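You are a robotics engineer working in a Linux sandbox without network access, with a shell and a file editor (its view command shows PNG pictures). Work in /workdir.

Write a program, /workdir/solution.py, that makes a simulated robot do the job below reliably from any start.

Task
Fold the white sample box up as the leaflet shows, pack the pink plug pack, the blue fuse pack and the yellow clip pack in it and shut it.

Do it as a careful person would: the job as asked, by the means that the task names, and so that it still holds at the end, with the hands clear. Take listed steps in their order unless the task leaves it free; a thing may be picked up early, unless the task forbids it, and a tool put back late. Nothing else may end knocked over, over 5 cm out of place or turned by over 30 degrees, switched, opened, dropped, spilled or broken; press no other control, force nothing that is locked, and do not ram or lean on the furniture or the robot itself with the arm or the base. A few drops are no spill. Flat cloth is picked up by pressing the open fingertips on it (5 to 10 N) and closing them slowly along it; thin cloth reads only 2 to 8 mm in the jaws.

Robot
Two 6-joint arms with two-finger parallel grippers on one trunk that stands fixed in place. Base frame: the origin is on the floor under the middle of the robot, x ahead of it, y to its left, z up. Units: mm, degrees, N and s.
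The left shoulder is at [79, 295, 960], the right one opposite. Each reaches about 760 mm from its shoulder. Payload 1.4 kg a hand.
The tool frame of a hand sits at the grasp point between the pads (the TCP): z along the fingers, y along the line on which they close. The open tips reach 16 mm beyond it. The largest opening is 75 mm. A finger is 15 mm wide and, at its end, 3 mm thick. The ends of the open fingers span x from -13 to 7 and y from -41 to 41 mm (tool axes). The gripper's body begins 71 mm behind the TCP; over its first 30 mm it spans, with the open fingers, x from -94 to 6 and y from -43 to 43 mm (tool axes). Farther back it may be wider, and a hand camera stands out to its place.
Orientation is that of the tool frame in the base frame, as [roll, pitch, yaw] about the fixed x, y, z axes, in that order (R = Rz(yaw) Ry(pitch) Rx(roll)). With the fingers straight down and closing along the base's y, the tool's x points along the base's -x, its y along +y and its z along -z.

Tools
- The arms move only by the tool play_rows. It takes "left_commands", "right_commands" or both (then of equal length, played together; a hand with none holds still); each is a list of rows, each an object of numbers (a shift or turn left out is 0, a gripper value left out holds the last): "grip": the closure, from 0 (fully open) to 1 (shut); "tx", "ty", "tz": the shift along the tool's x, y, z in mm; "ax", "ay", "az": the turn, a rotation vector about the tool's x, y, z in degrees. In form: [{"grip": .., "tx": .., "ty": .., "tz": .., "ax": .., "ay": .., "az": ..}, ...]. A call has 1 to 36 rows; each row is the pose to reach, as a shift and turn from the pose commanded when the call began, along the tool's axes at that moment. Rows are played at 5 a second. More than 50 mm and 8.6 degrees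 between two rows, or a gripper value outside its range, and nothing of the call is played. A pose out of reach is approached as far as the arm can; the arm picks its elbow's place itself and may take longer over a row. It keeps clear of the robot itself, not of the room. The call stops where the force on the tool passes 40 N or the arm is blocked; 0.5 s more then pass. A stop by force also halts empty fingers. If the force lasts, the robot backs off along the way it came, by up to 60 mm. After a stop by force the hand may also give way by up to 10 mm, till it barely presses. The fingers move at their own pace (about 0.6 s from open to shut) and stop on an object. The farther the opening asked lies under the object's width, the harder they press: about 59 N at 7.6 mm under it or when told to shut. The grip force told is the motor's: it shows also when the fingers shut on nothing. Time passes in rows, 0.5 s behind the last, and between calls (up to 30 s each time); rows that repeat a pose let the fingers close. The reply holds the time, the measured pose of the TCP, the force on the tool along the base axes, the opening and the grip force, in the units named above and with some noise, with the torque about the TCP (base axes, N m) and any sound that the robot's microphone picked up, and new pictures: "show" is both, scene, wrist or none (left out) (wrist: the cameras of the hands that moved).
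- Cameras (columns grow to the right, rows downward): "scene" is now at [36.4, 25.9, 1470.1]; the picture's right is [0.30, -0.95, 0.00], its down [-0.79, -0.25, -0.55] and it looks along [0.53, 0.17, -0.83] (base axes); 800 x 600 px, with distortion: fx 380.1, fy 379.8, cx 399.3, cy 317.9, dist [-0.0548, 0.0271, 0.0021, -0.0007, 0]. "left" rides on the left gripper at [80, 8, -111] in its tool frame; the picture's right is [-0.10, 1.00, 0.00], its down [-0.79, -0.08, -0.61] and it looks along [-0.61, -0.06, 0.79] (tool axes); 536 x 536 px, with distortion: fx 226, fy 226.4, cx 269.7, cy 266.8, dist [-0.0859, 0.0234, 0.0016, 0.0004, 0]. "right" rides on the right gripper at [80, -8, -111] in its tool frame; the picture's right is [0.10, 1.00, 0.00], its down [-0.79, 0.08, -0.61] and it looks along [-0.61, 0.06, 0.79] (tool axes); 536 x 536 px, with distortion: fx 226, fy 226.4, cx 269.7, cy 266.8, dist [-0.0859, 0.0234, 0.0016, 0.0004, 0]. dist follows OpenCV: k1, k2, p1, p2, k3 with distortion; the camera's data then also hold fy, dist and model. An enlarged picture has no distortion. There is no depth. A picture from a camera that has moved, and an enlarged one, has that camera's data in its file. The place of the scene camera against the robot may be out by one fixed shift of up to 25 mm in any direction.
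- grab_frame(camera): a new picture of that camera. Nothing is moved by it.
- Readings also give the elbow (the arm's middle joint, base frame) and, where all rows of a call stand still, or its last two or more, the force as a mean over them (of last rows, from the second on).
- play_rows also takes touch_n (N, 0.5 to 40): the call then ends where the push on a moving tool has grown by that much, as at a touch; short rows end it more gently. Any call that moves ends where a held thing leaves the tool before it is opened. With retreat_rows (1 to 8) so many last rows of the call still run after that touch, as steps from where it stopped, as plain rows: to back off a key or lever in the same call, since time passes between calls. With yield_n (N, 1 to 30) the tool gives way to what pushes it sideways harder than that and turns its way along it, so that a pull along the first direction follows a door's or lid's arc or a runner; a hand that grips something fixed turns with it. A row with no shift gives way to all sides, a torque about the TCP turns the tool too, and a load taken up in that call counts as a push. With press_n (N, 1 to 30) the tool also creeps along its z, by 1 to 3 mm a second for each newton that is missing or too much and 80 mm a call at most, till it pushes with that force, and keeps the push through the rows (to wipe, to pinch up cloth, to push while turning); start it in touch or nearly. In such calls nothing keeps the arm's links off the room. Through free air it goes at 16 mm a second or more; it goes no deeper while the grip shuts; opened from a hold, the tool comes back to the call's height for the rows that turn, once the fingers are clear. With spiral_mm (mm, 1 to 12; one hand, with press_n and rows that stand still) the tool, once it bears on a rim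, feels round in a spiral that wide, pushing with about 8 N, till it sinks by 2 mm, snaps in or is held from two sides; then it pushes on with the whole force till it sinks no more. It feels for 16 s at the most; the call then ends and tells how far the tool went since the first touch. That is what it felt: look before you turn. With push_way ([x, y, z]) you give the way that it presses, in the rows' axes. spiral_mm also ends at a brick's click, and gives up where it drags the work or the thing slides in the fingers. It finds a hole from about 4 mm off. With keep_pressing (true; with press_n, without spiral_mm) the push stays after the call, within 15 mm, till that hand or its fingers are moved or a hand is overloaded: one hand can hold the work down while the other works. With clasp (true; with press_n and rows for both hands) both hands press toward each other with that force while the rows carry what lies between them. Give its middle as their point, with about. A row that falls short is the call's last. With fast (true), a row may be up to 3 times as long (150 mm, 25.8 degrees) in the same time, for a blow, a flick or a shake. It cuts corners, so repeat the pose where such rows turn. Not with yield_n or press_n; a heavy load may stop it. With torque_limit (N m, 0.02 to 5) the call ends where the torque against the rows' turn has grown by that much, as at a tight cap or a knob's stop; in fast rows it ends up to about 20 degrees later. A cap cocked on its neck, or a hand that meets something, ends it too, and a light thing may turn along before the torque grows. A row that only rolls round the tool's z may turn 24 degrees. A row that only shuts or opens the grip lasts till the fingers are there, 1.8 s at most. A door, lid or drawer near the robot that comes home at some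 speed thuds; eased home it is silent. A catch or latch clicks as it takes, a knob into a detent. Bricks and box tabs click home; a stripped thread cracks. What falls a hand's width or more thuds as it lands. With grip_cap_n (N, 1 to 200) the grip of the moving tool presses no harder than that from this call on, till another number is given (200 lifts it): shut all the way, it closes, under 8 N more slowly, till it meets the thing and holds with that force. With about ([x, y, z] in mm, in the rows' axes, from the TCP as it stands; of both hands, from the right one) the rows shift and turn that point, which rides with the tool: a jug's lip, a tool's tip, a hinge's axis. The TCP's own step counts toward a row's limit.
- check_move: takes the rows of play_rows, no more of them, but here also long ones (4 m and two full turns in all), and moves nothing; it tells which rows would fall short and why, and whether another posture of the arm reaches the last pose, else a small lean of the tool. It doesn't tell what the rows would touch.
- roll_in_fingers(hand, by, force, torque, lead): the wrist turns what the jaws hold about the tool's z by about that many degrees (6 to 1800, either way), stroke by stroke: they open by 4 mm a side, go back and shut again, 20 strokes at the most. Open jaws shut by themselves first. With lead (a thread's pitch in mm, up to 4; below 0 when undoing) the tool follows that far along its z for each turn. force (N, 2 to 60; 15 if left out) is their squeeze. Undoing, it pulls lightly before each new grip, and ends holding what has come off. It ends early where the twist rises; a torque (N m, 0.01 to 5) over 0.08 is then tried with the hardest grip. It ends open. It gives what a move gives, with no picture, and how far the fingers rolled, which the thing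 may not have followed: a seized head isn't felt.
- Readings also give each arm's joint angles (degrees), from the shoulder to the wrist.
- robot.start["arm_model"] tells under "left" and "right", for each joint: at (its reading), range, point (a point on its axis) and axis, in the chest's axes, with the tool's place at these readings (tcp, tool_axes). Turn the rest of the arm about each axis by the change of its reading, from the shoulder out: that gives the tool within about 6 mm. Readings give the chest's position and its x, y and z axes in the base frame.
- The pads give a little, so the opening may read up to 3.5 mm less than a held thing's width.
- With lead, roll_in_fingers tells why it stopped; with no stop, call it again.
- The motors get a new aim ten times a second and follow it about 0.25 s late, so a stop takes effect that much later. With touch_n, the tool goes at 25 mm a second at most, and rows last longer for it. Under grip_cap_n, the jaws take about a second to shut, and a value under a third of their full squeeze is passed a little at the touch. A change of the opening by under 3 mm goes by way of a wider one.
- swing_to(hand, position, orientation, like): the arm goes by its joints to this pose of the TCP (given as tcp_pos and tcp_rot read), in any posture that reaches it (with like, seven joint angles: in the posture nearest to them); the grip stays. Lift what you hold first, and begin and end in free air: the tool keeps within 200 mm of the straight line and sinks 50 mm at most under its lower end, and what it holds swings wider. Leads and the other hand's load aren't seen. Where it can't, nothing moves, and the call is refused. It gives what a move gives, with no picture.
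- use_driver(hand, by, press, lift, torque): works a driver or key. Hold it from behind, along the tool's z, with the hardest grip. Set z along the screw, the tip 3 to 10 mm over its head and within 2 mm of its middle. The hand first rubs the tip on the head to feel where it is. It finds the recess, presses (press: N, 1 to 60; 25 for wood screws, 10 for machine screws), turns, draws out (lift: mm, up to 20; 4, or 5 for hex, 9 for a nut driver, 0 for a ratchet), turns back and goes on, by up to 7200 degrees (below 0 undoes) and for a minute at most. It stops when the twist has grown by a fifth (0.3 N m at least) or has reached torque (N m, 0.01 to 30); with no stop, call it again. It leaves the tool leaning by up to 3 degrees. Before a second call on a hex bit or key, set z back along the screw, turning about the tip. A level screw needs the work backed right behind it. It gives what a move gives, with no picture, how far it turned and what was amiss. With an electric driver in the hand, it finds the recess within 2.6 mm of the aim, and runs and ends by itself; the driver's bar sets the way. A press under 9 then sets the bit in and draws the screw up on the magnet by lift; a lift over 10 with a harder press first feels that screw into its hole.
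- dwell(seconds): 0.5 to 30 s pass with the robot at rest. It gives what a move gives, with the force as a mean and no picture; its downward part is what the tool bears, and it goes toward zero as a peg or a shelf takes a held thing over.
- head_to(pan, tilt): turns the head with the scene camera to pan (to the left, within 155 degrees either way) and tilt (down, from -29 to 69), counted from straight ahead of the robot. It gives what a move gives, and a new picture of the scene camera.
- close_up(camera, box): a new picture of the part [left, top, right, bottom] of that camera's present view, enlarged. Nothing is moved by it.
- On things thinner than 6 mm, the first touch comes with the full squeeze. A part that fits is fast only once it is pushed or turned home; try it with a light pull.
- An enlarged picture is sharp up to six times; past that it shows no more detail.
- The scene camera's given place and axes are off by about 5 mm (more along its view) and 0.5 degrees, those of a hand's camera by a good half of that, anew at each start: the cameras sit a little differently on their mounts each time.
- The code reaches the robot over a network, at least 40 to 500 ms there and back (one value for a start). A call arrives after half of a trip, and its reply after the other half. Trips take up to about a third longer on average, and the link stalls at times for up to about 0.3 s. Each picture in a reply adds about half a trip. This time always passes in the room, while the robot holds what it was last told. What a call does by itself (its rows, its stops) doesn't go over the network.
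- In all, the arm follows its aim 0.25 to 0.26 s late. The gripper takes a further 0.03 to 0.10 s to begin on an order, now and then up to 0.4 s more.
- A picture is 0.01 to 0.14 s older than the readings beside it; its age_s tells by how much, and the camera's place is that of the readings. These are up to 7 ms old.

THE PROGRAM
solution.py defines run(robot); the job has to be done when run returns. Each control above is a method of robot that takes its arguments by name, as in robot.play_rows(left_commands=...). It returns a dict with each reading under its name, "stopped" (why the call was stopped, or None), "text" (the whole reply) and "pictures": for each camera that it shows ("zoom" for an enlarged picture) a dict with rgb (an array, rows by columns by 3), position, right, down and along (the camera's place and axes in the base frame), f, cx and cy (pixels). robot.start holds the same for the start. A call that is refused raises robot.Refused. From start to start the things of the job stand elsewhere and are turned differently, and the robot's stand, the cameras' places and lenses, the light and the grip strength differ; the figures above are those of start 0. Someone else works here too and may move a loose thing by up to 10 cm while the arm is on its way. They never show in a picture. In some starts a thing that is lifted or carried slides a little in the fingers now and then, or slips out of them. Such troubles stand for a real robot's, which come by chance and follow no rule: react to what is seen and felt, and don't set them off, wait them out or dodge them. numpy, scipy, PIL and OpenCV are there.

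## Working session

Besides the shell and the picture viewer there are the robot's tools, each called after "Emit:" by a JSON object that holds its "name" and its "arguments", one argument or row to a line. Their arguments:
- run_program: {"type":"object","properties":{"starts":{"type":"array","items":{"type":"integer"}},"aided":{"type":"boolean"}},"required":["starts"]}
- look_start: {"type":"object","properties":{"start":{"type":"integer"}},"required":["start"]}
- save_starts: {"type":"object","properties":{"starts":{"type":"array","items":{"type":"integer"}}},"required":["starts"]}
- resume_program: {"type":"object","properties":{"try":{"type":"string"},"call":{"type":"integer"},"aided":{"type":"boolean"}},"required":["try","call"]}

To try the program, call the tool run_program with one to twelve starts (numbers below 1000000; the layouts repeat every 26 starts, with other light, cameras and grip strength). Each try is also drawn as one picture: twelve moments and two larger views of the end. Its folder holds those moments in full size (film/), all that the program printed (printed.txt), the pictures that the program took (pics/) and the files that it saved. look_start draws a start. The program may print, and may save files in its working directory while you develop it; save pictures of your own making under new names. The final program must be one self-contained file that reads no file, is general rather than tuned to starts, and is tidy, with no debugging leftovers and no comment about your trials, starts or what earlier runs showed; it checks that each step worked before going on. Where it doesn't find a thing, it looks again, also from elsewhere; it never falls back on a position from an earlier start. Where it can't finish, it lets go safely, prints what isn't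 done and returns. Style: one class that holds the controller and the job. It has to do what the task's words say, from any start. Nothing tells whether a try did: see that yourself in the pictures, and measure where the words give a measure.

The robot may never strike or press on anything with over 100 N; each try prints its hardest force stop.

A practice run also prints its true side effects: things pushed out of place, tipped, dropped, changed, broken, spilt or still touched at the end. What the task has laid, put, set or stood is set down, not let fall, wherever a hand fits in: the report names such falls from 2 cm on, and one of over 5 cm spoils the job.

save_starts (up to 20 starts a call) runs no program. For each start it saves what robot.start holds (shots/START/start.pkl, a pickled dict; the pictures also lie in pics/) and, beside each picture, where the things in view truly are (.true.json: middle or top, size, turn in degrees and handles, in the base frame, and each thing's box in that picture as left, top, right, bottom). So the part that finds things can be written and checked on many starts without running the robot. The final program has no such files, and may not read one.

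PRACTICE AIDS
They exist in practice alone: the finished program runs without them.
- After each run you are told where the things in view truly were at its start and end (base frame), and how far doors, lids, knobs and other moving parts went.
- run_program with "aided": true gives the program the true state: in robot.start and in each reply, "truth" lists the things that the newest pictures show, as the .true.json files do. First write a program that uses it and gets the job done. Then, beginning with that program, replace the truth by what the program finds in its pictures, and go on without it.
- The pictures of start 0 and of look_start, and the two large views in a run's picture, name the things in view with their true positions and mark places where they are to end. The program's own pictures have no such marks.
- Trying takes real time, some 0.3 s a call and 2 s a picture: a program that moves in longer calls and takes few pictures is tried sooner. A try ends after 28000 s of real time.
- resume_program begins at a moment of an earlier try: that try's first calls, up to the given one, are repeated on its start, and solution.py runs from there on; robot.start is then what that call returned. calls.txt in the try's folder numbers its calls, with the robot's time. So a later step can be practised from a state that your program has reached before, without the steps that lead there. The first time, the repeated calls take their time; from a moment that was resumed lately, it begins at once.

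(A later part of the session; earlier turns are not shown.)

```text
truly, at the start (base frame, mm): white sample box middle [504.0, 247.0, 751.0], turned 4.0 degrees; pink plug pack middle [450.0, -13.0, 759.0], turned 176.0 degrees; white sample box inside top [503.0, 249.0, 753.0], turned 4.0 degrees; blue fuse pack middle [428.0, 52.0, 759.0], turned 2.0 degrees; yellow clip pack middle [525.0, -5.0, 759.0], turned -74.0 degrees; orange pilot light middle [440.0, -390.0, 789.0], turned -90.0 degrees; white sample box left side middle [411.0, 240.0, 751.0], turned to -0.0 degrees (shut 90.0, open 0.0); white sample box left front ear middle [417.0, 155.0, 751.0], turned to -0.0 degrees (shut 90.0, open 0.0); white sample box left back ear middle [405.0, 322.0, 751.0], turned to 0.0 degrees (shut 90.0, open 0.0); red trial plug middle [455.0, -230.0, 794.0], turned -90.0 degrees; white sample box front wall middle [510.0, 164.0, 751.0], turned to -0.0 degrees (shut 90.0, open 0.0); white sample box left lid wing middle [408.0, 404.0, 751.0], turned to 0.0 degrees (shut 90.0, open 0.0); white sample box back wall middle [497.0, 330.0, 751.0], turned to -0.0 degrees (shut 90.0, open 0.0); white sample box wall top middle [512.0, 139.0, 751.0], turned to -0.0 degrees (shut 90.0, open 0.0); pin fit test work board middle [510.0, -390.0, 765.0], turned -90.0 degrees; white sample box inner wall middle [514.0, 115.0, 751.0], turned to 0.0 degrees (shut 90.0, open 0.0)
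truly, at the end (base frame, mm): white sample box middle [423.0, 146.0, 751.0], turned -1.0 degrees; pink plug pack middle [446.0, 168.0, 762.0], turned 172.0 degrees; white sample box inside top [423.0, 147.0, 753.0], turned -1.0 degrees; blue fuse pack middle [448.0, 125.0, 762.0], turned 179.0 degrees; yellow clip pack middle [388.0, 138.0, 762.0], turned -90.0 degrees; white sample box lid flap middle [425.0, 319.0, 875.0], turned to 52.4 degrees (shut 90.0, open 0.0); white sample box left lid wing middle [358.0, 272.0, 833.0], turned to 93.8 degrees (shut 90.0, open 0.0); white sample box lid middle [424.0, 280.0, 820.0], turned to 0.6 degrees (shut 90.0, open 0.0); white sample box right lid wing middle [489.0, 270.0, 833.0], turned to 95.8 degrees (shut 90.0, open 0.0); orange pilot light middle [440.0, -390.0, 789.0], turned -90.0 degrees; white sample box left back ear middle [376.0, 203.0, 773.0], turned to 92.7 degrees (shut 90.0, open 0.0); white sample box back wall middle [424.0, 223.0, 766.0], turned to 42.8 degrees (shut 90.0, open 0.0); white sample box right back ear middle [471.0, 201.0, 773.0], turned to 95.9 degrees (shut 90.0, open 0.0); white sample box left side middle [351.0, 146.0, 773.0], turned to 88.8 degrees (shut 90.0, open 0.0); red trial plug middle [455.0, -230.0, 794.0], turned -90.0 degrees; pin fit test work board middle [510.0, -390.0, 765.0], turned -90.0 degrees
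truly, parts that move: white sample box left side turns from 90 (shut) to 0 (open) degrees: -0 at the start, -0 to 134.2 on the way, 88.8 at the end; white sample box left front ear turns from 90 (shut) to 0 (open) degrees: -0 at the start, -0.2 to 145 on the way, 89.5 at the end; white sample box left back ear turns from 90 (shut) to 0 (open) degrees: 0 at the start, -0.2 to 156.9 on the way, 92.7 at the end; white sample box front wall turns from 90 (shut) to 0 (open) degrees: -0 at the start, -0.1 to 90.7 on the way, 89.3 at the end; white sample box left lid wing turns from 90 (shut) to 0 (open) degrees: 0 at the start, 0 to 157.9 on the way, 93.8 at the end; white sample box back wall turns from 90 (shut) to 0 (open) degrees: -0 at the start, -0.2 to 90.7 on the way, 42.8 at the end; white sample box wall top turns from 90 (shut) to 0 (open) degrees: -0 at the start, -0 to 97.4 on the way, 83.4 at the end; white sample box inner wall turns from 90 (shut) to 0 (open) degrees: 0 at the start, 0 to 110.3 on the way, 95.6 at the end
Broke an attempt off: the left hand was stopped
Broke an attempt off: the left hand was stopped
Stopped: the box was lost from sight. Not done: shutting the box.

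start 67: the program ran to its end; ended at 1646 s after 614 calls; force stops 0; side effects: none; picture: runs/082_start67/film.png
truly, at the start (base frame, mm): white sample box middle [495.0, 173.0, 751.0], turned 32.0 degrees; pink plug pack middle [459.0, -107.0, 759.0], turned 171.0 degrees; white sample box inside top [494.0, 174.0, 753.0], turned 32.0 degrees; blue fuse pack middle [470.0, -21.0, 759.0], turned 97.0 degrees; yellow clip pack middle [555.0, -126.0, 759.0], turned -107.0 degrees; white sample box left back ear middle [372.0, 193.0, 751.0], turned to 0.0 degrees (shut 90.0, open 0.0); white sample box left side middle [416.0, 123.0, 751.0], turned to 0.0 degrees (shut 90.0, open 0.0); orange pilot light middle [440.0, -440.0, 789.0], turned -90.0 degrees; white sample box left lid wing middle [337.0, 267.0, 751.0], turned to 0.0 degrees (shut 90.0, open 0.0); white sample box left front ear middle [462.0, 51.0, 751.0], turned to -0.0 degrees (shut 90.0, open 0.0); white sample box back wall middle [450.0, 243.0, 751.0], turned to -0.0 degrees (shut 90.0, open 0.0); white sample box lid middle [408.0, 309.0, 751.0], turned to -0.0 degrees (shut 90.0, open 0.0); red trial plug middle [455.0, -280.0, 794.0], turned -90.0 degrees; white sample box front wall middle [539.0, 103.0, 751.0], turned to -0.0 degrees (shut 90.0, open 0.0); pin fit test work board middle [510.0, -440.0, 765.0], turned -90.0 degrees; white sample box wall top middle [553.0, 82.0, 751.0], turned to -0.0 degrees (shut 90.0, open 0.0)
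truly, at the end (base frame, mm): white sample box middle [454.0, 125.0, 751.0], turned 21.0 degrees; pink plug pack middle [486.0, 110.0, 762.0], turned -160.0 degrees; white sample box inside top [454.0, 126.0, 753.0], turned 21.0 degrees; blue fuse pack middle [466.0, 160.0, 762.0], turned -159.0 degrees; yellow clip pack middle [417.0, 125.0, 762.0], turned 111.0 degrees; orange pilot light middle [440.0, -440.0, 789.0], turned -90.0 degrees; white sample box back wall middle [432.0, 183.0, 773.0], turned to 87.0 degrees (shut 90.0, open 0.0); white sample box left back ear middle [389.0, 162.0, 773.0], turned to 89.4 degrees (shut 90.0, open 0.0); red trial plug middle [455.0, -280.0, 794.0], turned -90.0 degrees; white sample box right back ear middle [478.0, 196.0, 773.0], turned to 89.4 degrees (shut 90.0, open 0.0); white sample box lid middle [452.0, 131.0, 795.0], turned to 92.3 degrees (shut 90.0, open 0.0); pin fit test work board middle [510.0, -440.0, 765.0], turned -90.0 degrees; blue trial plug middle [455.0, -215.0, 794.0], turned -90.0 degrees; white sample box left lid wing middle [391.0, 105.0, 779.0], turned to 94.2 degrees (shut 90.0, open 0.0); white sample box left side middle [387.0, 99.0, 773.0], turned to 89.0 degrees (shut 90.0, open 0.0); white sample box right lid wing middle [514.0, 152.0, 779.0], turned to 94.5 degrees (shut 90.0, open 0.0)
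truly, parts that move: white sample box left back ear turns from 90 (shut) to 0 (open) degrees: 0 at the start, -0.1 to 159.7 on the way, 89.4 at the end; white sample box left side turns from 90 (shut) to 0 (open) degrees: 0 at the start, 0 to 132.7 on the way, 89 at the end; white sample box left lid wing turns from 90 (shut) to 0 (open) degrees: 0 at the start, 0 to 160 on the way, 94.2 at the end; white sample box left front ear turns from 90 (shut) to 0 (open) degrees: -0 at the start, -0.1 to 152.4 on the way, 89.5 at the end; white sample box back wall turns from 90 (shut) to 0 (open) degrees: -0 at the start, -0.2 to 90.6 on the way, 87 at the end; white sample box lid turns from 90 (shut) to 0 (open) degrees: -0 at the start, -0.2 to 92.3 on the way, 92.3 at the end; white sample box front wall turns from 90 (shut) to 0 (open) degrees: -0 at the start, -0.1 to 90.7 on the way, 89.3 at the end; white sample box wall top turns from 90 (shut) to 0 (open) degrees: -0 at the start, -0 to 98 on the way, 82.3 at the end
The box is folded, packed and shut.

start 217: the program ran to its end; ended at 2074 s after 830 calls; force stops 0; side effects: none; picture: runs/082_start217/film.png
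truly, at the start (base frame, mm): white sample box middle [549.0, 150.0, 751.0], turned 26.0 degrees; pink plug pack middle [502.0, -50.0, 759.0], turned -83.0 degrees; white sample box inside top [548.0, 152.0, 753.0], turned 26.0 degrees; blue fuse pack middle [547.0, -133.0, 759.0], turned -83.0 degrees; yellow clip pack middle [610.0, -67.0, 759.0], turned -86.0 degrees; white sample box left back ear middle [429.0, 184.0, 751.0], turned to 0.0 degrees (shut 90.0, open 0.0); white sample box left side middle [465.0, 109.0, 751.0], turned to -0.0 degrees (shut 90.0, open 0.0); white sample box left lid wing middle [403.0, 261.0, 751.0], turned to 0.0 degrees (shut 90.0, open 0.0); blue trial plug middle [505.0, -215.0, 794.0], turned -90.0 degrees; red trial plug middle [505.0, -280.0, 794.0], turned -90.0 degrees; white sample box left front ear middle [502.0, 33.0, 751.0], turned to -0.0 degrees (shut 90.0, open 0.0); white sample box back wall middle [512.0, 225.0, 751.0], turned to -0.0 degrees (shut 90.0, open 0.0); white sample box lid middle [478.0, 295.0, 751.0], turned to -0.0 degrees (shut 90.0, open 0.0); white sample box lid flap middle [446.0, 361.0, 751.0], turned to 0.0 degrees (shut 90.0, open 0.0); white sample box front wall middle [585.0, 75.0, 751.0], turned to -0.0 degrees (shut 90.0, open 0.0); white twin adaptor middle [607.0, -250.0, 786.0], turned -90.0 degrees
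truly, at the end (base frame, mm): white sample box middle [501.0, 78.0, 751.0], turned 3.0 degrees; pink plug pack middle [472.0, 58.0, 762.0], turned -176.0 degrees; white sample box inside top [501.0, 79.0, 753.0], turned 3.0 degrees; blue fuse pack middle [472.0, 98.0, 762.0], turned 9.0 degrees; yellow clip pack middle [549.0, 76.0, 762.0], turned -84.0 degrees; white sample box lid flap middle [497.0, 175.0, 903.0], turned to 47.8 degrees (shut 90.0, open 0.0); white sample box left lid wing middle [432.0, 162.0, 839.0], turned to 95.2 degrees (shut 90.0, open 0.0); white sample box lid middle [496.0, 180.0, 834.0], turned to 45.2 degrees (shut 90.0, open 0.0); orange pilot light middle [490.0, -440.0, 789.0], turned -90.0 degrees; white sample box left back ear middle [451.0, 134.0, 773.0], turned to 90.3 degrees (shut 90.0, open 0.0); white sample box right lid wing middle [564.0, 168.0, 839.0], turned to 88.7 degrees (shut 90.0, open 0.0); red trial plug middle [505.0, -280.0, 794.0], turned -90.0 degrees; white sample box back wall middle [498.0, 156.0, 765.0], turned to 38.1 degrees (shut 90.0, open 0.0); blue trial plug middle [505.0, -215.0, 794.0], turned -90.0 degrees; white sample box left side middle [429.0, 75.0, 773.0], turned to 88.7 degrees (shut 90.0, open 0.0); white sample box right back ear middle [545.0, 138.0, 772.0], turned to 90.3 degrees (shut 90.0, open 0.0)
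truly, parts that move: white sample box left back ear turns from 90 (shut) to 0 (open) degrees: 0 at the start, 0 to 154.3 on the way, 90.3 at the end; white sample box left side turns from 90 (shut) to 0 (open) degrees: -0 at the start, -0 to 131 on the way, 88.7 at the end; white sample box left lid wing turns from 90 (shut) to 0 (open) degrees: 0 at the start, 0 to 160.5 on the way, 95.2 at the end; white sample box left front ear turns from 90 (shut) to 0 (open) degrees: -0 at the start, -0 to 151.8 on the way, 89.5 at the end; white sample box back wall turns from 90 (shut) to 0 (open) degrees: -0 at the start, -0.9 to 70.8 on the way, 38.1 at the end; white sample box lid turns from 90 (shut) to 0 (open) degrees: -0 at the start, -0.2 to 83.4 on the way, 45.2 at the end; white sample box lid flap turns from 90 (shut) to 0 (open) degrees: 0 at the start, 0 to 92.7 on the way, 47.8 at the end; white sample box front wall turns from 90 (shut) to 0 (open) degrees: -0 at the start, -0 to 90.7 on the way, 89.4 at the end
Broke an attempt off: the right hand was stopped
Broke an attempt off: the pink plug pack is not where it was
Broke an attempt off: something was in the left hand's way
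Broke an attempt off: something was in the left hand's way
Broke an attempt off: something was in the left hand's way
Broke an attempt off: something was in the left hand's way
Broke an attempt off: something was in the left hand's way
Broke an attempt off: something was in the left hand's way
Stopped: the lid would not stay shut. Not done: shutting the box.

start 211: the program ran to its end; ended at 1445 s after 568 calls; force stops 0; side effects: none; picture: runs/082_start211/film.png
truly, at the start (base frame, mm): white sample box middle [494.0, 110.0, 751.0], turned 20.0 degrees; pink plug pack middle [465.0, -152.0, 759.0], turned -113.0 degrees; white sample box inside top [493.0, 112.0, 753.0], turned 20.0 degrees; blue fuse pack middle [382.0, -93.0, 759.0], turned -161.0 degrees; yellow clip pack middle [562.0, -111.0, 759.0], turned -81.0 degrees; blue trial plug middle [455.0, -265.0, 794.0], turned -90.0 degrees; white sample box left side middle [406.0, 79.0, 751.0], turned to 0.0 degrees (shut 90.0, open 0.0); white sample box left back ear middle [378.0, 156.0, 751.0], turned to 0.0 degrees (shut 90.0, open 0.0); red trial plug middle [455.0, -330.0, 794.0], turned -90.0 degrees; white sample box left front ear middle [436.0, -2.0, 751.0], turned to -0.0 degrees (shut 90.0, open 0.0); white sample box left lid wing middle [360.0, 236.0, 751.0], turned to 0.0 degrees (shut 90.0, open 0.0); white sample box back wall middle [465.0, 189.0, 751.0], turned to -0.0 degrees (shut 90.0, open 0.0); white sample box lid middle [439.0, 262.0, 751.0], turned to -0.0 degrees (shut 90.0, open 0.0); white twin adaptor middle [557.0, -300.0, 786.0], turned -90.0 degrees; white sample box front wall middle [522.0, 32.0, 751.0], turned to -0.0 degrees (shut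 90.0, open 0.0); white sample box wall top middle [531.0, 9.0, 751.0], turned to -0.0 degrees (shut 90.0, open 0.0)
truly, at the end (base frame, mm): white sample box middle [459.0, 88.0, 751.0], turned 27.0 degrees; pink plug pack middle [428.0, 95.0, 762.0], turned -154.0 degrees; white sample box inside top [458.0, 89.0, 753.0], turned 27.0 degrees; blue fuse pack middle [445.0, 54.0, 762.0], turned -157.0 degrees; yellow clip pack middle [496.0, 93.0, 762.0], turned -63.0 degrees; orange pilot light middle [440.0, -490.0, 789.0], turned -90.0 degrees; red trial plug middle [455.0, -330.0, 794.0], turned -90.0 degrees; blue trial plug middle [455.0, -265.0, 794.0], turned -90.0 degrees; white sample box back wall middle [431.0, 144.0, 773.0], turned to 87.0 degrees (shut 90.0, open 0.0); white sample box right back ear middle [475.0, 161.0, 773.0], turned to 89.3 degrees (shut 90.0, open 0.0); white sample box left back ear middle [390.0, 119.0, 773.0], turned to 89.3 degrees (shut 90.0, open 0.0); pin fit test work board middle [510.0, -490.0, 765.0], turned -90.0 degrees; white sample box lid middle [456.0, 94.0, 795.0], turned to 92.5 degrees (shut 90.0, open 0.0); pin fit tester middle [558.0, -490.0, 780.0], turned -90.0 degrees; white sample box right lid wing middle [515.0, 121.0, 779.0], turned to 96.6 degrees (shut 90.0, open 0.0); white twin adaptor middle [557.0, -300.0, 786.0], turned -90.0 degrees
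truly, parts that move: white sample box left side turns from 90 (shut) to 0 (open) degrees: 0 at the start, 0 to 130.8 on the way, 89 at the end; white sample box left back ear turns from 90 (shut) to 0 (open) degrees: 0 at the start, 0 to 155.7 on the way, 89.3 at the end; white sample box left front ear turns from 90 (shut) to 0 (open) degrees: -0 at the start, -0 to 148.9 on the way, 89.5 at the end; white sample box left lid wing turns from 90 (shut) to 0 (open) degrees: 0 at the start, 0 to 162.4 on the way, 95.8 at the end; white sample box back wall turns from 90 (shut) to 0 (open) degrees: -0 at the start, -0.3 to 90.7 on the way, 87 at the end; white sample box lid turns from 90 (shut) to 0 (open) degrees: -0 at the start, -0.1 to 92.5 on the way, 92.5 at the end; white sample box front wall turns from 90 (shut) to 0 (open) degrees: -0 at the start, -0.1 to 90.7 on the way, 89.3 at the end; white sample box wall top turns from 90 (shut) to 0 (open) degrees: -0 at the start, -0 to 98.4 on the way, 86.4 at the end
Broke an attempt off: the right hand was stopped
Broke an attempt off: the right hand was stopped
The box is folded, packed and shut.

start 213: the program ran to its end; ended at 1672 s after 679 calls; force stops 0; side effects: none; picture: runs/082_start213/film.png
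truly, at the start (base frame, mm): white sample box middle [423.0, 189.0, 751.0], turned 12.0 degrees; pink plug pack middle [380.0, -50.0, 759.0], turned -110.0 degrees; white sample box inside top [422.0, 190.0, 753.0], turned 12.0 degrees; blue fuse pack middle [460.0, -130.0, 759.0], turned 178.0 degrees; yellow clip pack middle [494.0, -60.0, 759.0], turned -109.0 degrees; white sample box left side middle [331.0, 170.0, 751.0], turned to -0.0 degrees (shut 90.0, open 0.0); blue trial plug middle [405.0, -215.0, 794.0], turned -90.0 degrees; white sample box left back ear middle [315.0, 251.0, 751.0], turned to 0.0 degrees (shut 90.0, open 0.0); white sample box back wall middle [406.0, 270.0, 751.0], turned to -0.0 degrees (shut 90.0, open 0.0); white sample box left front ear middle [349.0, 86.0, 751.0], turned to -0.0 degrees (shut 90.0, open 0.0); white sample box left lid wing middle [308.0, 332.0, 751.0], turned to 0.0 degrees (shut 90.0, open 0.0); red trial plug middle [405.0, -280.0, 794.0], turned -90.0 degrees; white sample box front wall middle [439.0, 107.0, 751.0], turned to -0.0 degrees (shut 90.0, open 0.0); white sample box lid middle [390.0, 346.0, 751.0], turned to -0.0 degrees (shut 90.0, open 0.0); white sample box wall top middle [444.0, 83.0, 751.0], turned to -0.0 degrees (shut 90.0, open 0.0); white sample box right side middle [514.0, 207.0, 751.0], turned to -0.0 degrees (shut 90.0, open 0.0)
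truly, at the end (base frame, mm): white sample box middle [402.0, 178.0, 751.0], turned 21.0 degrees; pink plug pack middle [366.0, 195.0, 762.0], turned -160.0 degrees; white sample box inside top [401.0, 179.0, 753.0], turned 21.0 degrees; blue fuse pack middle [387.0, 147.0, 762.0], turned -160.0 degrees; yellow clip pack middle [435.0, 182.0, 762.0], turned -67.0 degrees; orange pilot light middle [390.0, -440.0, 789.0], turned -90.0 degrees; white sample box back wall middle [379.0, 236.0, 773.0], turned to 87.0 degrees (shut 90.0, open 0.0); white sample box right back ear middle [425.0, 249.0, 773.0], turned to 89.4 degrees (shut 90.0, open 0.0); white sample box left back ear middle [337.0, 215.0, 773.0], turned to 89.3 degrees (shut 90.0, open 0.0); red trial plug middle [405.0, -280.0, 794.0], turned -90.0 degrees; white sample box lid middle [399.0, 184.0, 795.0], turned to 92.5 degrees (shut 90.0, open 0.0); white sample box right lid wing middle [462.0, 205.0, 779.0], turned to 93.4 degrees (shut 90.0, open 0.0); white sample box left lid wing middle [339.0, 158.0, 779.0], turned to 95.6 degrees (shut 90.0, open 0.0); pin fit test work board middle [460.0, -440.0, 765.0], turned -90.0 degrees; white sample box right side middle [469.0, 203.0, 773.0], turned to 89.0 degrees (shut 90.0, open 0.0); white sample box left side middle [335.0, 152.0, 773.0], turned to 89.0 degrees (shut 90.0, open 0.0)
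truly, parts that move: white sample box left side turns from 90 (shut) to 0 (open) degrees: -0 at the start, -0 to 132.7 on the way, 89 at the end; white sample box left back ear turns from 90 (shut) to 0 (open) degrees: 0 at the start, 0 to 157.6 on the way, 89.3 at the end; white sample box back wall turns from 90 (shut) to 0 (open) degrees: -0 at the start, -0.6 to 90.7 on the way, 87 at the end; white sample box left front ear turns from 90 (shut) to 0 (open) degrees: -0 at the start, -0 to 145.4 on the way, 89.5 at the end; white sample box left lid wing turns from 90 (shut) to 0 (open) degrees: 0 at the start, 0 to 162.1 on the way, 95.6 at the end; white sample box front wall turns from 90 (shut) to 0 (open) degrees: -0 at the start, -0 to 90.7 on the way, 89.3 at the end; white sample box lid turns from 90 (shut) to 0 (open) degrees: -0 at the start, -0.2 to 92.5 on the way, 92.5 at the end; white sample box wall top turns from 90 (shut) to 0 (open) degrees: -0 at the start, -0 to 97.9 on the way, 84.5 at the end
Broke an attempt off: the front wall's end would not turn over
Broke an attempt off: the front wall's end would not turn over
Broke an attempt off: the front wall's end would not turn over
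Broke an attempt off: the front wall's end would not turn over
Broke an attempt off: the front wall's end would not turn over
Broke an attempt off: the front wall's end would not turn over
Broke an attempt off: the front wall's end would not turn over
The box is folded, packed and shut.

start 219: the program ran to its end; ended at 1598 s after 583 calls; force stops 1, the hardest at 40 N; side effects: none; picture: runs/082_start219/film.png
truly, at the start (base frame, mm): white sample box middle [404.0, 164.0, 751.0], turned 11.0 degrees; pink plug pack middle [315.0, -56.0, 759.0], turned -41.0 degrees; white sample box inside top [404.0, 166.0, 753.0], turned 11.0 degrees; blue fuse pack middle [354.0, -150.0, 759.0], turned 176.0 degrees; yellow clip pack middle [400.0, -82.0, 759.0], turned -77.0 degrees; white sample box left side middle [312.0, 146.0, 751.0], turned to -0.0 degrees (shut 90.0, open 0.0); blue trial plug middle [355.0, -215.0, 794.0], turned -90.0 degrees; white sample box left back ear middle [297.0, 227.0, 751.0], turned to 0.0 degrees (shut 90.0, open 0.0); white sample box back wall middle [388.0, 246.0, 751.0], turned to -0.0 degrees (shut 90.0, open 0.0); white sample box left front ear middle [329.0, 62.0, 751.0], turned to -0.0 degrees (shut 90.0, open 0.0); white sample box front wall middle [420.0, 82.0, 751.0], turned to -0.0 degrees (shut 90.0, open 0.0); white sample box wall top middle [425.0, 58.0, 751.0], turned to -0.0 degrees (shut 90.0, open 0.0); white sample box right side middle [495.0, 182.0, 751.0], turned to -0.0 degrees (shut 90.0, open 0.0); white sample box left lid wing middle [291.0, 309.0, 751.0], turned to 0.0 degrees (shut 90.0, open 0.0); white sample box lid middle [373.0, 322.0, 751.0], turned to -0.0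 degrees (shut 90.0, open 0.0); white sample box right back ear middle [479.0, 263.0, 751.0], turned to 0.0 degrees (shut 90.0, open 0.0)
truly, at the end (base frame, mm): white sample box middle [381.0, 154.0, 751.0], turned 19.0 degrees; pink plug pack middle [395.0, 184.0, 762.0], turned -162.0 degrees; white sample box inside top [380.0, 156.0, 753.0], turned 19.0 degrees; blue fuse pack middle [415.0, 135.0, 762.0], turned -163.0 degrees; yellow clip pack middle [349.0, 132.0, 762.0], turned -72.0 degrees; orange pilot light middle [340.0, -440.0, 789.0], turned -90.0 degrees; red trial plug middle [355.0, -280.0, 794.0], turned -90.0 degrees; pin fit test work board middle [410.0, -440.0, 765.0], turned -90.0 degrees; white sample box back wall middle [360.0, 213.0, 773.0], turned to 87.0 degrees (shut 90.0, open 0.0); white sample box right back ear middle [407.0, 225.0, 773.0], turned to 89.4 degrees (shut 90.0, open 0.0); white sample box left back ear middle [317.0, 194.0, 773.0], turned to 89.4 degrees (shut 90.0, open 0.0); pin fit tester middle [458.0, -440.0, 780.0], turned -90.0 degrees; blue trial plug middle [355.0, -215.0, 794.0], turned -90.0 degrees; white sample box lid middle [378.0, 161.0, 795.0], turned to 92.8 degrees (shut 90.0, open 0.0); white sample box left lid wing middle [316.0, 137.0, 779.0], turned to 93.0 degrees (shut 90.0, open 0.0); white sample box right side middle [449.0, 177.0, 773.0], turned to 89.1 degrees (shut 90.0, open 0.0)
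truly, parts that move: white sample box left side turns from 90 (shut) to 0 (open) degrees: -0 at the start, -0 to 131.6 on the way, 89.1 at the end; white sample box left back ear turns from 90 (shut) to 0 (open) degrees: 0 at the start, 0 to 157.5 on the way, 89.4 at the end; white sample box back wall turns from 90 (shut) to 0 (open) degrees: -0 at the start, -0.5 to 90.7 on the way, 87 at the end; white sample box left front ear turns from 90 (shut) to 0 (open) degrees: -0 at the start, -0 to 143.7 on the way, 89.5 at the end; white sample box front wall turns from 90 (shut) to 0 (open) degrees: -0 at the start, -0.1 to 90.7 on the way, 89.4 at the end; white sample box wall top turns from 90 (shut) to 0 (open) degrees: -0 at the start, -0 to 98.2 on the way, 86.8 at the end; white sample box right side turns from 90 (shut) to 0 (open) degrees: -0 at the start, -0 to 135.1 on the way, 89.1 at the end; white sample box left lid wing turns from 90 (shut) to 0 (open) degrees: 0 at the start, 0 to 158.1 on the way, 93 at the end
Broke an attempt off: the left hand was stopped
Broke an attempt off: the blue fuse pack is not where it was
The box is folded, packed and shut.

start 210: the program ran to its end; ended at 1587 s after 582 calls; force stops 0; side effects: none; picture: runs/082_start210/film.png
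truly, at the start (base frame, mm): white sample box middle [438.0, 37.0, 751.0], turned 9.0 degrees; pink plug pack middle [345.0, -156.0, 759.0], turned 70.0 degrees; white sample box inside top [438.0, 38.0, 753.0], turned 9.0 degrees; blue fuse pack middle [428.0, -179.0, 759.0], turned -174.0 degrees; yellow clip pack middle [502.0, -196.0, 759.0], turned -112.0 degrees; blue trial plug middle [405.0, -315.0, 794.0], turned -90.0 degrees; white sample box left side middle [346.0, 22.0, 751.0], turned to 0.0 degrees (shut 90.0, open 0.0); white sample box left back ear middle [333.0, 103.0, 751.0], turned to 0.0 degrees (shut 90.0, open 0.0); white sample box left front ear middle [360.0, -63.0, 751.0], turned to -0.0 degrees (shut 90.0, open 0.0); red trial plug middle [405.0, -380.0, 794.0], turned -90.0 degrees; white sample box left lid wing middle [330.0, 185.0, 751.0], turned to 0.0 degrees (shut 90.0, open 0.0); white sample box back wall middle [425.0, 119.0, 751.0], turned to -0.0 degrees (shut 90.0, open 0.0); white sample box front wall middle [452.0, -46.0, 751.0], turned to -0.0 degrees (shut 90.0, open 0.0); white twin adaptor middle [507.0, -350.0, 786.0], turned -90.0 degrees; white sample box wall top middle [456.0, -70.0, 751.0], turned to -0.0 degrees (shut 90.0, open 0.0); white sample box lid middle [412.0, 196.0, 751.0], turned to -0.0 degrees (shut 90.0, open 0.0)
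truly, at the end (base frame, mm): white sample box middle [424.0, 37.0, 751.0], turned 12.0 degrees; pink plug pack middle [446.0, 69.0, 762.0], turned -169.0 degrees; white sample box inside top [424.0, 39.0, 753.0], turned 12.0 degrees; blue fuse pack middle [456.0, 16.0, 762.0], turned 11.0 degrees; yellow clip pack middle [391.0, 23.0, 762.0], turned -79.0 degrees; red trial plug middle [405.0, -380.0, 794.0], turned -90.0 degrees; orange pilot light middle [390.0, -540.0, 789.0], turned -90.0 degrees; blue trial plug middle [405.0, -315.0, 794.0], turned -90.0 degrees; pin fit test work board middle [460.0, -540.0, 765.0], turned -90.0 degrees; white twin adaptor middle [507.0, -350.0, 786.0], turned -90.0 degrees; pin fit tester middle [508.0, -540.0, 780.0], turned -90.0 degrees; white sample box back wall middle [411.0, 99.0, 773.0], turned to 87.0 degrees (shut 90.0, open 0.0); white sample box lid middle [423.0, 44.0, 795.0], turned to 92.2 degrees (shut 90.0, open 0.0); white sample box left lid wing middle [359.0, 28.0, 780.0], turned to 95.8 degrees (shut 90.0, open 0.0)
truly, parts that move: white sample box left side turns from 90 (shut) to 0 (open) degrees: 0 at the start, 0 to 134.8 on the way, 89.2 at the end; white sample box left back ear turns from 90 (shut) to 0 (open) degrees: 0 at the start, -1.1 to 155.7 on the way, 89.3 at the end; white sample box left front ear turns from 90 (shut) to 0 (open) degrees: -0 at the start, -1.1 to 149.6 on the way, 89.5 at the end; white sample box left lid wing turns from 90 (shut) to 0 (open) degrees: 0 at the start, 0 to 161.3 on the way, 95.8 at the end; white sample box back wall turns from 90 (shut) to 0 (open) degrees: -0 at the start, -0.2 to 90.7 on the way, 87 at the end; white sample box front wall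 turns from 90 (shut) to 0 (open) degrees: -0 at the start, -0 to 90.7 on the way, 89.3 at the end; white sample box wall top turns from 90 (shut) to 0 (open) degrees: -0 at the start, -0 to 97.9 on the way, 89.5 at the end; white sample box lid turns from 90 (shut) to 0 (open) degrees: -0 at the start, -0.2 to 92.2 on the way, 92.2 at the end
Broke an attempt off: the pink plug pack is not where it was
The box is folded, packed and shut.

start 209: the program ran to its end; ended at 1804 s after 667 calls; force stops 1, the hardest at 40 N; side effects: none; picture: runs/082_start209/film.png
truly, at the start (base frame, mm): white sample box middle [523.0, 91.0, 751.0], turned 6.0 degrees; pink plug pack middle [409.0, -108.0, 759.0], turned -138.0 degrees; white sample box inside top [523.0, 93.0, 753.0], turned 6.0 degrees; blue fuse pack middle [497.0, -134.0, 759.0], turned -69.0 degrees; yellow clip pack middle [582.0, -147.0, 759.0], turned -74.0 degrees; white sample box left side middle [430.0, 82.0, 751.0], turned to 0.0 degrees (shut 90.0, open 0.0); white sample box left back ear middle [422.0, 164.0, 751.0], turned to 0.0 degrees (shut 90.0, open 0.0); blue trial plug middle [455.0, -265.0, 794.0], turned -90.0 degrees; white sample box left front ear middle [439.0, -3.0, 751.0], turned to -0.0 degrees (shut 90.0, open 0.0); white sample box left lid wing middle [423.0, 246.0, 752.0], turned to 0.0 degrees (shut 90.0, open 0.0); red trial plug middle [455.0, -330.0, 794.0], turned -90.0 degrees; white sample box back wall middle [514.0, 174.0, 751.0], turned to 0.0 degrees (shut 90.0, open 0.0); white sample box front wall middle [532.0, 9.0, 751.0], turned to 0.0 degrees (shut 90.0, open 0.0); white sample box wall top middle [534.0, -16.0, 751.0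], turned to -0.0 degrees (shut 90.0, open 0.0); white sample box lid middle [506.0, 252.0, 752.0], turned to 0.0 degrees (shut 90.0, open 0.0); white sample box inner wall middle [537.0, -41.0, 751.0], turned to -0.0 degrees (shut 90.0, open 0.0)
truly, at the end (base frame, mm): white sample box middle [468.0, 102.0, 751.0], turned 31.0 degrees; pink plug pack middle [481.0, 136.0, 762.0], turned 30.0 degrees; white sample box inside top [467.0, 104.0, 753.0], turned 31.0 degrees; blue fuse pack middle [506.0, 97.0, 762.0], turned 26.0 degrees; yellow clip pack middle [447.0, 74.0, 762.0], turned -60.0 degrees; orange pilot light middle [440.0, -490.0, 789.0], turned -90.0 degrees; red trial plug middle [455.0, -330.0, 794.0], turned -90.0 degrees; blue trial plug middle [455.0, -265.0, 794.0], turned -90.0 degrees; white sample box back wall middle [436.0, 156.0, 773.0], turned to 87.0 degrees (shut 90.0, open 0.0); white sample box right back ear middle [478.0, 176.0, 772.0], turned to 89.4 degrees (shut 90.0, open 0.0); white sample box left back ear middle [398.0, 128.0, 773.0], turned to 89.4 degrees (shut 90.0, open 0.0); pin fit test work board middle [510.0, -490.0, 765.0], turned -90.0 degrees; white sample box lid middle [465.0, 108.0, 795.0], turned to 92.6 degrees (shut 90.0, open 0.0); pin fit tester middle [558.0, -490.0, 780.0], turned -90.0 degrees; white sample box right lid wing middle [523.0, 140.0, 779.0], turned to 92.1 degrees (shut 90.0, open 0.0); white sample box right side middle [529.0, 138.0, 773.0], turned to 91.4 degrees (shut 90.0, open 0.0)
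truly, parts that move: white sample box left side turns from 90 (shut) to 0 (open) degrees: 0 at the start, 0 to 129.9 on the way, 89 at the end; white sample box left back ear turns from 90 (shut) to 0 (open) degrees: 0 at the start, 0 to 159.4 on the way, 89.4 at the end; white sample box left front ear turns from 90 (shut) to 0 (open) degrees: -0 at the start, -0 to 145 on the way, 89.5 at the end; white sample box left lid wing turns from 90 (shut) to 0 (open) degrees: 0 at the start, 0 to 159 on the way, 93.6 at the end; white sample box back wall turns from 90 (shut) to 0 (open) degrees: 0 at the start, -0.3 to 90.7 on the way, 87 at the end; white sample box front wall turns from 90 (shut) to 0 (open) degrees: 0 at the start, -0.1 to 90.6 on the way, 89.4 at the end; white sample box wall top turns from 90 (shut) to 0 (open) degrees: -0 at the start, -0 to 98.8 on the way, 85.2 at the end; white sample box lid turns from 90 (shut) to 0 (open) degrees: 0 at the start, -0.2 to 92.6 on the way, 92.6 at the end
Broke an attempt off: the left hand was stopped
Broke an attempt off: the left hand was stopped
Broke an attempt off: the left hand was stopped
Broke an attempt off: the pink plug pack was missed
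The box is folded, packed and shut.

start 212: the program ran to its end; ended at 1731 s after 672 calls; force stops 1, the hardest at 40 N; side effects: none; picture: runs/082_start212/film.png
truly, at the start (base frame, mm): white sample box middle [448.0, 196.0, 751.0], turned 16.0 degrees; pink plug pack middle [422.0, -119.0, 759.0], turned -90.0 degrees; white sample box inside top [447.0, 197.0, 753.0], turned 16.0 degrees; blue fuse pack middle [515.0, -10.0, 759.0], turned -71.0 degrees; yellow clip pack middle [415.0, -15.0, 759.0], turned -84.0 degrees; orange pilot light middle [390.0, -440.0, 789.0], turned -90.0 degrees; red trial plug middle [405.0, -280.0, 794.0], turned -90.0 degrees; white sample box left side middle [358.0, 170.0, 751.0], turned to -0.0 degrees (shut 90.0, open 0.0); white sample box left front ear middle [381.0, 88.0, 751.0], turned to -0.0 degrees (shut 90.0, open 0.0); pin fit test work board middle [460.0, -440.0, 765.0], turned -90.0 degrees; white sample box left back ear middle [336.0, 250.0, 751.0], turned to 0.0 degrees (shut 90.0, open 0.0); pin fit tester middle [508.0, -440.0, 780.0], turned -90.0 degrees; blue trial plug middle [405.0, -215.0, 794.0], turned -90.0 degrees; white sample box front wall middle [470.0, 115.0, 751.0], turned to -0.0 degrees (shut 90.0, open 0.0); white sample box back wall middle [425.0, 276.0, 751.0], turned to -0.0 degrees (shut 90.0, open 0.0); white sample box wall top middle [477.0, 92.0, 751.0], turned to -0.0 degrees (shut 90.0, open 0.0)
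truly, at the end (base frame, mm): white sample box middle [474.0, -81.0, 751.0], turned 47.0 degrees; pink plug pack middle [446.0, -92.0, 762.0], turned 49.0 degrees; blue fuse pack middle [476.0, -127.0, 762.0], turned -134.0 degrees; yellow clip pack middle [504.0, -66.0, 762.0], turned -43.0 degrees; orange pilot light middle [390.0, -440.0, 789.0], turned -90.0 degrees; red trial plug middle [405.0, -280.0, 794.0], turned -90.0 degrees; pin fit test work board middle [460.0, -440.0, 765.0], turned -90.0 degrees; blue trial plug middle [405.0, -215.0, 794.0], turned -90.0 degrees; pin fit tester middle [508.0, -440.0, 780.0], turned -90.0 degrees; white twin adaptor middle [507.0, -250.0, 786.0], turned -90.0 degrees; white sample box left lid wing middle [385.0, -88.0, 838.0], turned to 93.9 degrees (shut 90.0, open 0.0); white sample box left side middle [425.0, -133.0, 773.0], turned to 89.3 degrees (shut 90.0, open 0.0); white sample box left front ear middle [486.0, -153.0, 773.0], turned to 89.5 degrees (shut 90.0, open 0.0)
truly, parts that move: white sample box left side turns from 90 (shut) to 0 (open) degrees: -0 at the start, -0 to 132 on the way, 89.3 at the end; white sample box left front ear turns from 90 (shut) to 0 (open) degrees: -0 at the start, -0.2 to 147.1 on the way, 89.5 at the end; white sample box left back ear turns from 90 (shut) to 0 (open) degrees: 0 at the start, 0 to 156.8 on the way, 89.3 at the end; white sample box front wall turns from 90 (shut) to 0 (open) degrees: -0 at the start, -0.1 to 90.7 on the way, 89.4 at the end; white sample box back wall turns from 90 (shut) to 0 (open) degrees: -0 at the start, -0.3 to 90.7 on the way, 87 at the end; white sample box wall top turns from 90 (shut) to 0 (open) degrees: -0 at the start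, -0 to 97.7 on the way, 83.2 at the end; white sample box lid flap turns from 90 (shut) to 0 (open) degrees: 0 at the start, -87 to 2.8 on the way, -72.2 at the end; white sample box left lid wing turns from 90 (shut) to 0 (open) degrees: 0 at the start, 0 to 159.6 on the way, 93.9 at the end
Broke an attempt off: the left hand was stopped
Broke an attempt off: the left hand was stopped
BEND FAILED flap
Stopped: the box was lost from sight. Not done: shutting the box.
```

```bash
cd /workdir; for s in 76 217 212; do echo == $s; grep 'LOOK\|ASTRAY\|slide\|pinch\|carry\|FAILED\|way ' runs/082_start$s/log.txt | cut -c1-150 | awk '/rim=/{f=1} f' | tail -n +6; done
```

```text
== 76
# 212 LOOK t744/869/118 0.68  [-63.9 -53.1  11.1]  
#   way front ('right', 'front', 1) 28
# 236 LOOK t794/933/131 0.68 0.64 c0.37 [-64.6 -53.8  10.9] front=42 rim=8 
#   slide [-36. -30. -24.]
# 245 LOOK t825/970/138 0.58 0.59  [-97.5 -89.7 -13.1]  
#   way front ('right', 'front', 1) 8
# 250 LOOK t844/990/142 0.58 0.58  [-97.5 -89.7 -13.1]  
# 306 LOOK t985/1166/159 0.75 0.61 c0.50 [-99.2 -89.3 -13. ] front=90 rim=86 
#   pinch near wing 30 ('left', array([-67., 171.]), (1, 0)) inset 35
# 315 LOOK t1011/1222/173 0.62 0.62 0.55 c0.63 [-99.1 -89.  -13. ] NW=28 
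#   pinch near wing 30 ('left', array([-67., 171.]), (1, 0)) inset 38
# 325 LOOK t1052/1265/180 0.68 0.53 c0.33 [-99.7 -89.1 -13.4] NW=94 
#   pinch far wing 30 ('left', array([ 67., 171.]), (1, 0)) inset 35
# 334 LOOK t1087/1339/194 0.58 0.57 0.51 c0.60 [-99.1 -89.3 -13. ] FW=14 
#   pinch far wing 30 ('left', array([ 67., 171.]), (1, 0)) inset 36
# 343 LOOK t1128/1415/205 0.65 0.63 0.49 c0.38 [-100.4  -90.5  -12.4] FW=75 
#   pinch far wing 30 ('left', array([ 67., 171.]), (1, 0)) inset 41
# 354 LOOK t1176/1493/217 0.58 0.58 0.5 c0.33 [-100.6  -90.5  -11.8] FW=95 
#   pinch flap 30 ('left', array([-20. , 217.6]), (-1, 0)) inset 36
# 363 LOOK t1210/1573/231 0.5 0.49 0.39 c0.63 [-100.6  -90.2  -11.8] flap=32 
#   pinch flap 30 ('left', array([-20. , 217.6]), (-1, 0)) inset 40
# 374 LOOK t1248/1645/246 0.58 0.56 0.39 c0.62 [-101.6  -89.8  -12.1] flap=54 
#   slide [12.  0.  6.]
# 379 LOOK t1281/1678/252 0.57 0.5  [-100.9  -89.7  -11.8]  
# 387 LOOK t1309/1706/256 0.62 0.6  [-89.3 -91.6  -5.5]  
#   carry pink plug pack left 62 lean 25 [25. 25.  0.]
# 406 LOOK t1349/1773/268 0.62 0.59  [-89.3 -91.6  -5.5]  
#   carry blue fuse pack left 50 lean 12 [ 26. -22. 180.]
# 423 LOOK t1392/1835/276 0.61 0.6  [-89.1 -91.7  -5.4]  
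#   carry yellow clip pack left 55 lean 25 [-35.  -8. -90.]
# 440 LOOK t1430/1883/283 0.56 0.54  [-88.8 -91.5  -5.4]  
#   way lid ('right', 'front', 1) 32
#   way lid ('left', 'back', -1) -8
# 449 LOOK t1450/1913/290 0.56 0.54  [-88.8 -91.5  -5.4]  
== 217
# 319 LOOK t879/1021/130 0.83 0.7 c0.37 [-78.9  -4.9  -2.2] front=91 rim=72 
#   slide [  0.   0. -18.]
# 329 LOOK t907/1053/137 0.76  [-82.3  -5.3 -20.7]  
#   pinch near wing 30 ('left', array([-67., 171.]), (1, 0)) inset 35
# 337 LOOK t927/1084/145 0.75 0.56 c0.62 [-82.2  -5.  -21. ] NW=30 
#   pinch near wing 30 ('left', array([-67., 171.]), (1, 0)) inset 39
# 347 LOOK t959/1123/153 0.77 0.68 c0.49 [-82.2  -5.  -21.5] NW=95 
#   pinch far wing 30 ('left', array([ 67., 171.]), (-1, 0)) inset 35
# 355 LOOK t986/1170/160 0.74 0.67 c0.58 [-82.4  -4.9 -21.3] FW=2 
#   pinch far wing 30 ('left', array([ 67., 171.]), (-1, 0)) inset 35
# 365 LOOK t1014/1211/166 0.74 0.68 c0.58 [-81.6  -5.  -21.5] FW=2 
#   pinch far wing 30 ('left', array([ 67., 188.]), (-1, 0)) inset 35
# 374 LOOK t1039/1261/174 0.74 0.67 c0.58 [-81.6  -5.  -21.6] FW=9 
#   pinch far wing 30 ('left', array([ 67., 188.]), (-1, 0)) inset 35
# 382 LOOK t1066/1299/181 0.7 0.68 c0.59 [-92.2  -8.8 -16.1] FW=32 
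#   pinch far wing 30 ('left', array([ 67., 188.]), (-1, 0)) inset 40
# 392 LOOK t1100/1345/189 0.71 0.64 c0.59 [-94.3  -8.5 -14.6] FW=92 
#   pinch flap 30 ('left', array([  0. , 217.6]), (-1, 0)) inset 36
# 400 LOOK t1129/1385/197 0.71 0.61 c0.64 [-94.   -7.5 -14.6] flap=7 
#   pinch flap 30 ('left', array([  0. , 217.6]), (-1, 0)) inset 36
# 408 LOOK t1158/1446/206 0.71 0.61 c0.63 [-94.7  -9.1 -14.6] flap=37 
#   pinch flap 30 ('left', array([  0. , 217.6]), (-1, 0)) inset 40
# 418 LOOK t1189/1496/214 0.7 0.61 c0.63 [-94.7  -8.3 -14.7] flap=52 
#   slide [ 12. -15.   0.]
# 426 LOOK t1215/1533/219 0.68  [-87.7 -25.1 -14.5]  
#   carry pink plug pack right 36 lean 0 [ -70. -125.    0.]
# 430   ASTRAY Astray the pink plug pack is not where it was
# 432 LOOK t1259/1680/254 0.69  [-87.7 -25.1 -14.5]  
#   carry pink plug pack right 36 lean 0 [ -70. -125.    0.]
# 449 LOOK t1312/1773/278 0.69  [-87.7 -25.1 -14.5]  
#   carry pink plug pack left 62 lean 19 [-25. -18.   0.]
# 465 LOOK t1342/1818/283 0.67  [-87.7 -25.1 -14.5]  
#   carry blue fuse pack right 30 lean 25 [-26.  29. 180.]
# 482 LOOK t1378/1873/291 0.62 0.64  [-87.9 -25.  -14.6]  
#   carry yellow clip pack right 55 lean 37 [35. 15. 90.]
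# 503 LOOK t1415/1922/298 0.54 0.57  [-88.  -25.3 -14.7]  
#   way lid ('right', 'front', 1) 28
#   way lid ('left', 'back', -1) -8
# 516 LOOK t1436/1952/305 0.55 0.56  [-88.  -25.3 -14.7]  
# 557 LOOK t1506/2049/322 0.67 0.28 c0.42 [-86.4 -28.9 -15.3] back=13 lid=47 
#   way lid ('right', 'front', 1) 28
#   way lid ('left', 'back', -1) -8
# 593 LOOK t1604/2147/327 0.66 0.21 c0.35 [-85.8 -30.9 -15.4] back=36 lid=47 
#   way lid ('right', 'front', 1) 28
#   way lid ('left', 'back', -1) -8
# 599 LOOK t1621/2167/332 0.46 0.5  [-85.8 -30.9 -15.4]  
# 628   ASTRAY Astray something was in the left hand's way
# 634 LOOK t1680/2248/354 0.56 0.54 0.29 c0.21 [-85.4 -33.1 -15.5] back=36 lid=47 
#   way lid ('right', 'front', 1) 28
#   way lid ('left', 'back', -1) -8
# 667   ASTRAY Astray something was in the left hand's way
# 673 LOOK t1759/2338/373 0.65 0.6 0.46 c0.27 [-84.6 -35.5 -16.3] back=44 lid=40 
#   way lid ('right', 'front', 1) 28
#   way lid ('left', 'back', -1) -8
# 708   ASTRAY Astray something was in the left hand's way
# 714 LOOK t1836/2429/395 0.66 0.62 0.42 c0.22 [-85.3 -37.8 -16.4] back=40 lid=43 
#   way lid ('right', 'front', 1) 28
#   way lid ('left', 'back', -1) -8
# 742   ASTRAY Astray something was in the left hand's way
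# 748 LOOK t1911/2515/413 0.64 0.6 0.48 c0.32 [-83.7 -36.4 -16.9] back=40 lid=44 
#   way lid ('right', 'front', 1) 28
#   way lid ('left', 'back', -1) -8
# 782   ASTRAY Astray something was in the left hand's way
# 788 LOOK t1986/2597/436 0.61 0.56 0.25 c0.32 [-78.6 -40.5 -22.2] back=40 lid=44 
#   way lid ('right', 'front', 1) 28
#   way lid ('left', 'back', -1) -8
# 824   ASTRAY Astray something was in the left hand's way
# 830 LOOK t2069/2673/451 0.62 0.58 0.25 c0.29 [-77.2 -41.5 -23.3] back=44 lid=40 
== 212
# 236 LOOK t727/885/125 0.77 0.58 c0.33 [-41.1  11.8   1. ] front=46 rim=12 
#   way front ('right', 'front', 1) 32
# 240 LOOK t753/906/127 0.69  [-41.1  11.8   1. ]  
# 299 LOOK t894/1089/142 0.86 0.47 c0.50 [-43.2  12.7   1.3] front=91 rim=80 
#   pinch near wing 30 ('left', array([-67., 158.]), (1, 0)) inset 35
# 307 LOOK t918/1119/149 0.79 0.27 c0.54 [-42.9  12.7   1.1] NW=30 
#   pinch near wing 30 ('left', array([-67., 158.]), (1, 0)) inset 39
# 317 LOOK t950/1153/153 0.8 0.49 c0.57 [-42.9  12.2   0.4] NW=93 
#   pinch far wing 30 ('left', array([ 67., 171.]), (-1, 0)) inset 35
# 325 LOOK t973/1192/158 0.81 0.43 c0.58 [-42.6  11.6   0.4] FW=10 
#   pinch far wing 30 ('left', array([ 67., 171.]), (-1, 0)) inset 35
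# 333 LOOK t997/1230/163 0.78 0.26 c0.59 [-55.8   3.5   6.3] FW=33 
#   pinch far wing 30 ('left', array([ 67., 171.]), (-1, 0)) inset 40
# 343 LOOK t1027/1282/170 0.79 0.18 c0.56 [-58.7   2.6   7. ] FW=94 
#   pinch flap 30 ('left', array([ 20. , 217.6]), (-1, -15)) inset 36
# 352 LOOK t1051/1315/177 0.78 0.25 c0.62 [-63.4  -1.3   9.6] flap=-3 
#   pinch flap 30 ('left', array([ 20. , 217.6]), (-1, -15)) inset 36
# 361 LOOK t1074/1350/183 0.78 0.25 c0.62 [-65.1  -3.4  10.6] flap=-2 
#   pinch flap 30 ('left', array([ 38. , 217.6]), (-1, -30)) inset 36
# 370 LOOK t1095/1391/189 0.76 0.3 c0.62 [-65.4  -3.7  10.8] flap=-3 
#   pinch flap 30 ('left', array([ 38. , 217.6]), (-1, -30)) inset 36
# 379 LOOK t1118/1422/195 0.77 0.29 c0.62 [-65.5  -4.7  11. ] flap=-3 
#   pinch flap 30 ('left', array([ 38. , 217.6]), (-1, -30)) inset 36
# 388 LOOK t1140/1467/201 0.77 0.26 c0.62 [-65.4  -4.9  11.3] flap=-2 
#   pinch flap 30 ('left', array([ 38. , 217.6]), (-1, -30)) inset 36
# 397 LOOK t1162/1497/207 0.76 0.27 c0.62 [-65.4  -4.9  11.4] flap=-3 
#   pinch flap 30 ('left', array([ 38. , 217.6]), (-1, -30)) inset 36
# 406 LOOK t1183/1537/213 0.77 0.28 c0.62 [-65.3  -5.2  11.7] flap=-3 
#   pinch flap 30 ('left', array([ 38. , 217.6]), (-1, -30)) inset 36
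# 415 LOOK t1206/1578/219 0.76 0.28 c0.62 [-65.1  -4.9  11.7] flap=-4 
#   pinch flap 30 ('left', array([ 38. , 217.6]), (-1, -30)) inset 36
# 424 LOOK t1228/1625/227 0.76 0.21 c0.62 [-64.8  -5.4  11.9] flap=-2 
#   pinch flap 30 ('left', array([ 38. , 217.6]), (-1, -30)) inset 36
# 433 LOOK t1251/1674/234 0.76 0.22 c0.62 [-64.5  -5.3  12. ] flap=-3 
#   pinch flap 30 ('left', array([ 38. , 217.6]), (-1, -30)) inset 36
# 442 LOOK t1275/1704/240 0.76 0.22 c0.62 [-64.2  -5.8  12.4] flap=-2 
#   pinch flap 30 ('left', array([ 38. , 217.6]), (-1, -30)) inset 36
# 451 LOOK t1297/1739/246 0.76 0.23 c0.62 [-64.1  -6.1  12.4] flap=-2 
#   pinch flap 30 ('left', array([ 38. , 217.6]), (-1, -30)) inset 36
# 460 LOOK t1320/1772/253 0.76 0.25 c0.62 [-63.9  -6.   12.5] flap=-4 
#   pinch flap 30 ('left', array([ 38. , 217.6]), (-1, -30)) inset 36
# 469 LOOK t1343/1817/261 0.76 0.24 c0.62 [-63.5  -6.2  12.6] flap=-3 
#   pinch flap 30 ('left', array([ 38. , 217.6]), (-1, -30)) inset 36
# 478 LOOK t1366/1853/268 0.76 0.23 c0.62 [-63.3  -6.2  12.7] flap=-3 
#   pinch flap 30 ('left', array([ 38. , 217.6]), (-1, -30)) inset 36
# 487 LOOK t1389/1890/275 0.76 0.18 c0.62 [-63.3  -6.2  12.8] flap=-3 
# BEND FAILED the box's flap would not fold up
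#   slide [ 12. -15.   0.]
# 496 LOOK t1418/1923/281 0.8  [-47.5 -20.2  12.4]  
#   carry pink plug pack left 36 lean 25 [-25.  25. 180.]
# 519 LOOK t1466/1982/292 0.75  [-47.5 -20.2  12.4]  
#   carry blue fuse pack left 50 lean 25 [-26. -22. 180.]
# 535 LOOK t1498/2021/298 0.74  [-46.6 -20.3  12.4]  
#   carry yellow clip pack left 40 lean 9 [35. -8. 90.]
# 554 LOOK t1530/2059/303 0.73  [-46.3 -20.2  12.4]  
#   way lid ('right', 'front', 1) 32
#   way lid ('left', 'back', -1) 8
# 589 LOOK t1590/2143/316 0.62 0.56 0.28 c0.55 [-47.2 -22.   12.2] back=43 lid=1 
#   way lid ('right', 'front', 1) 32
#   way lid ('left', 'back', -1) 8
```

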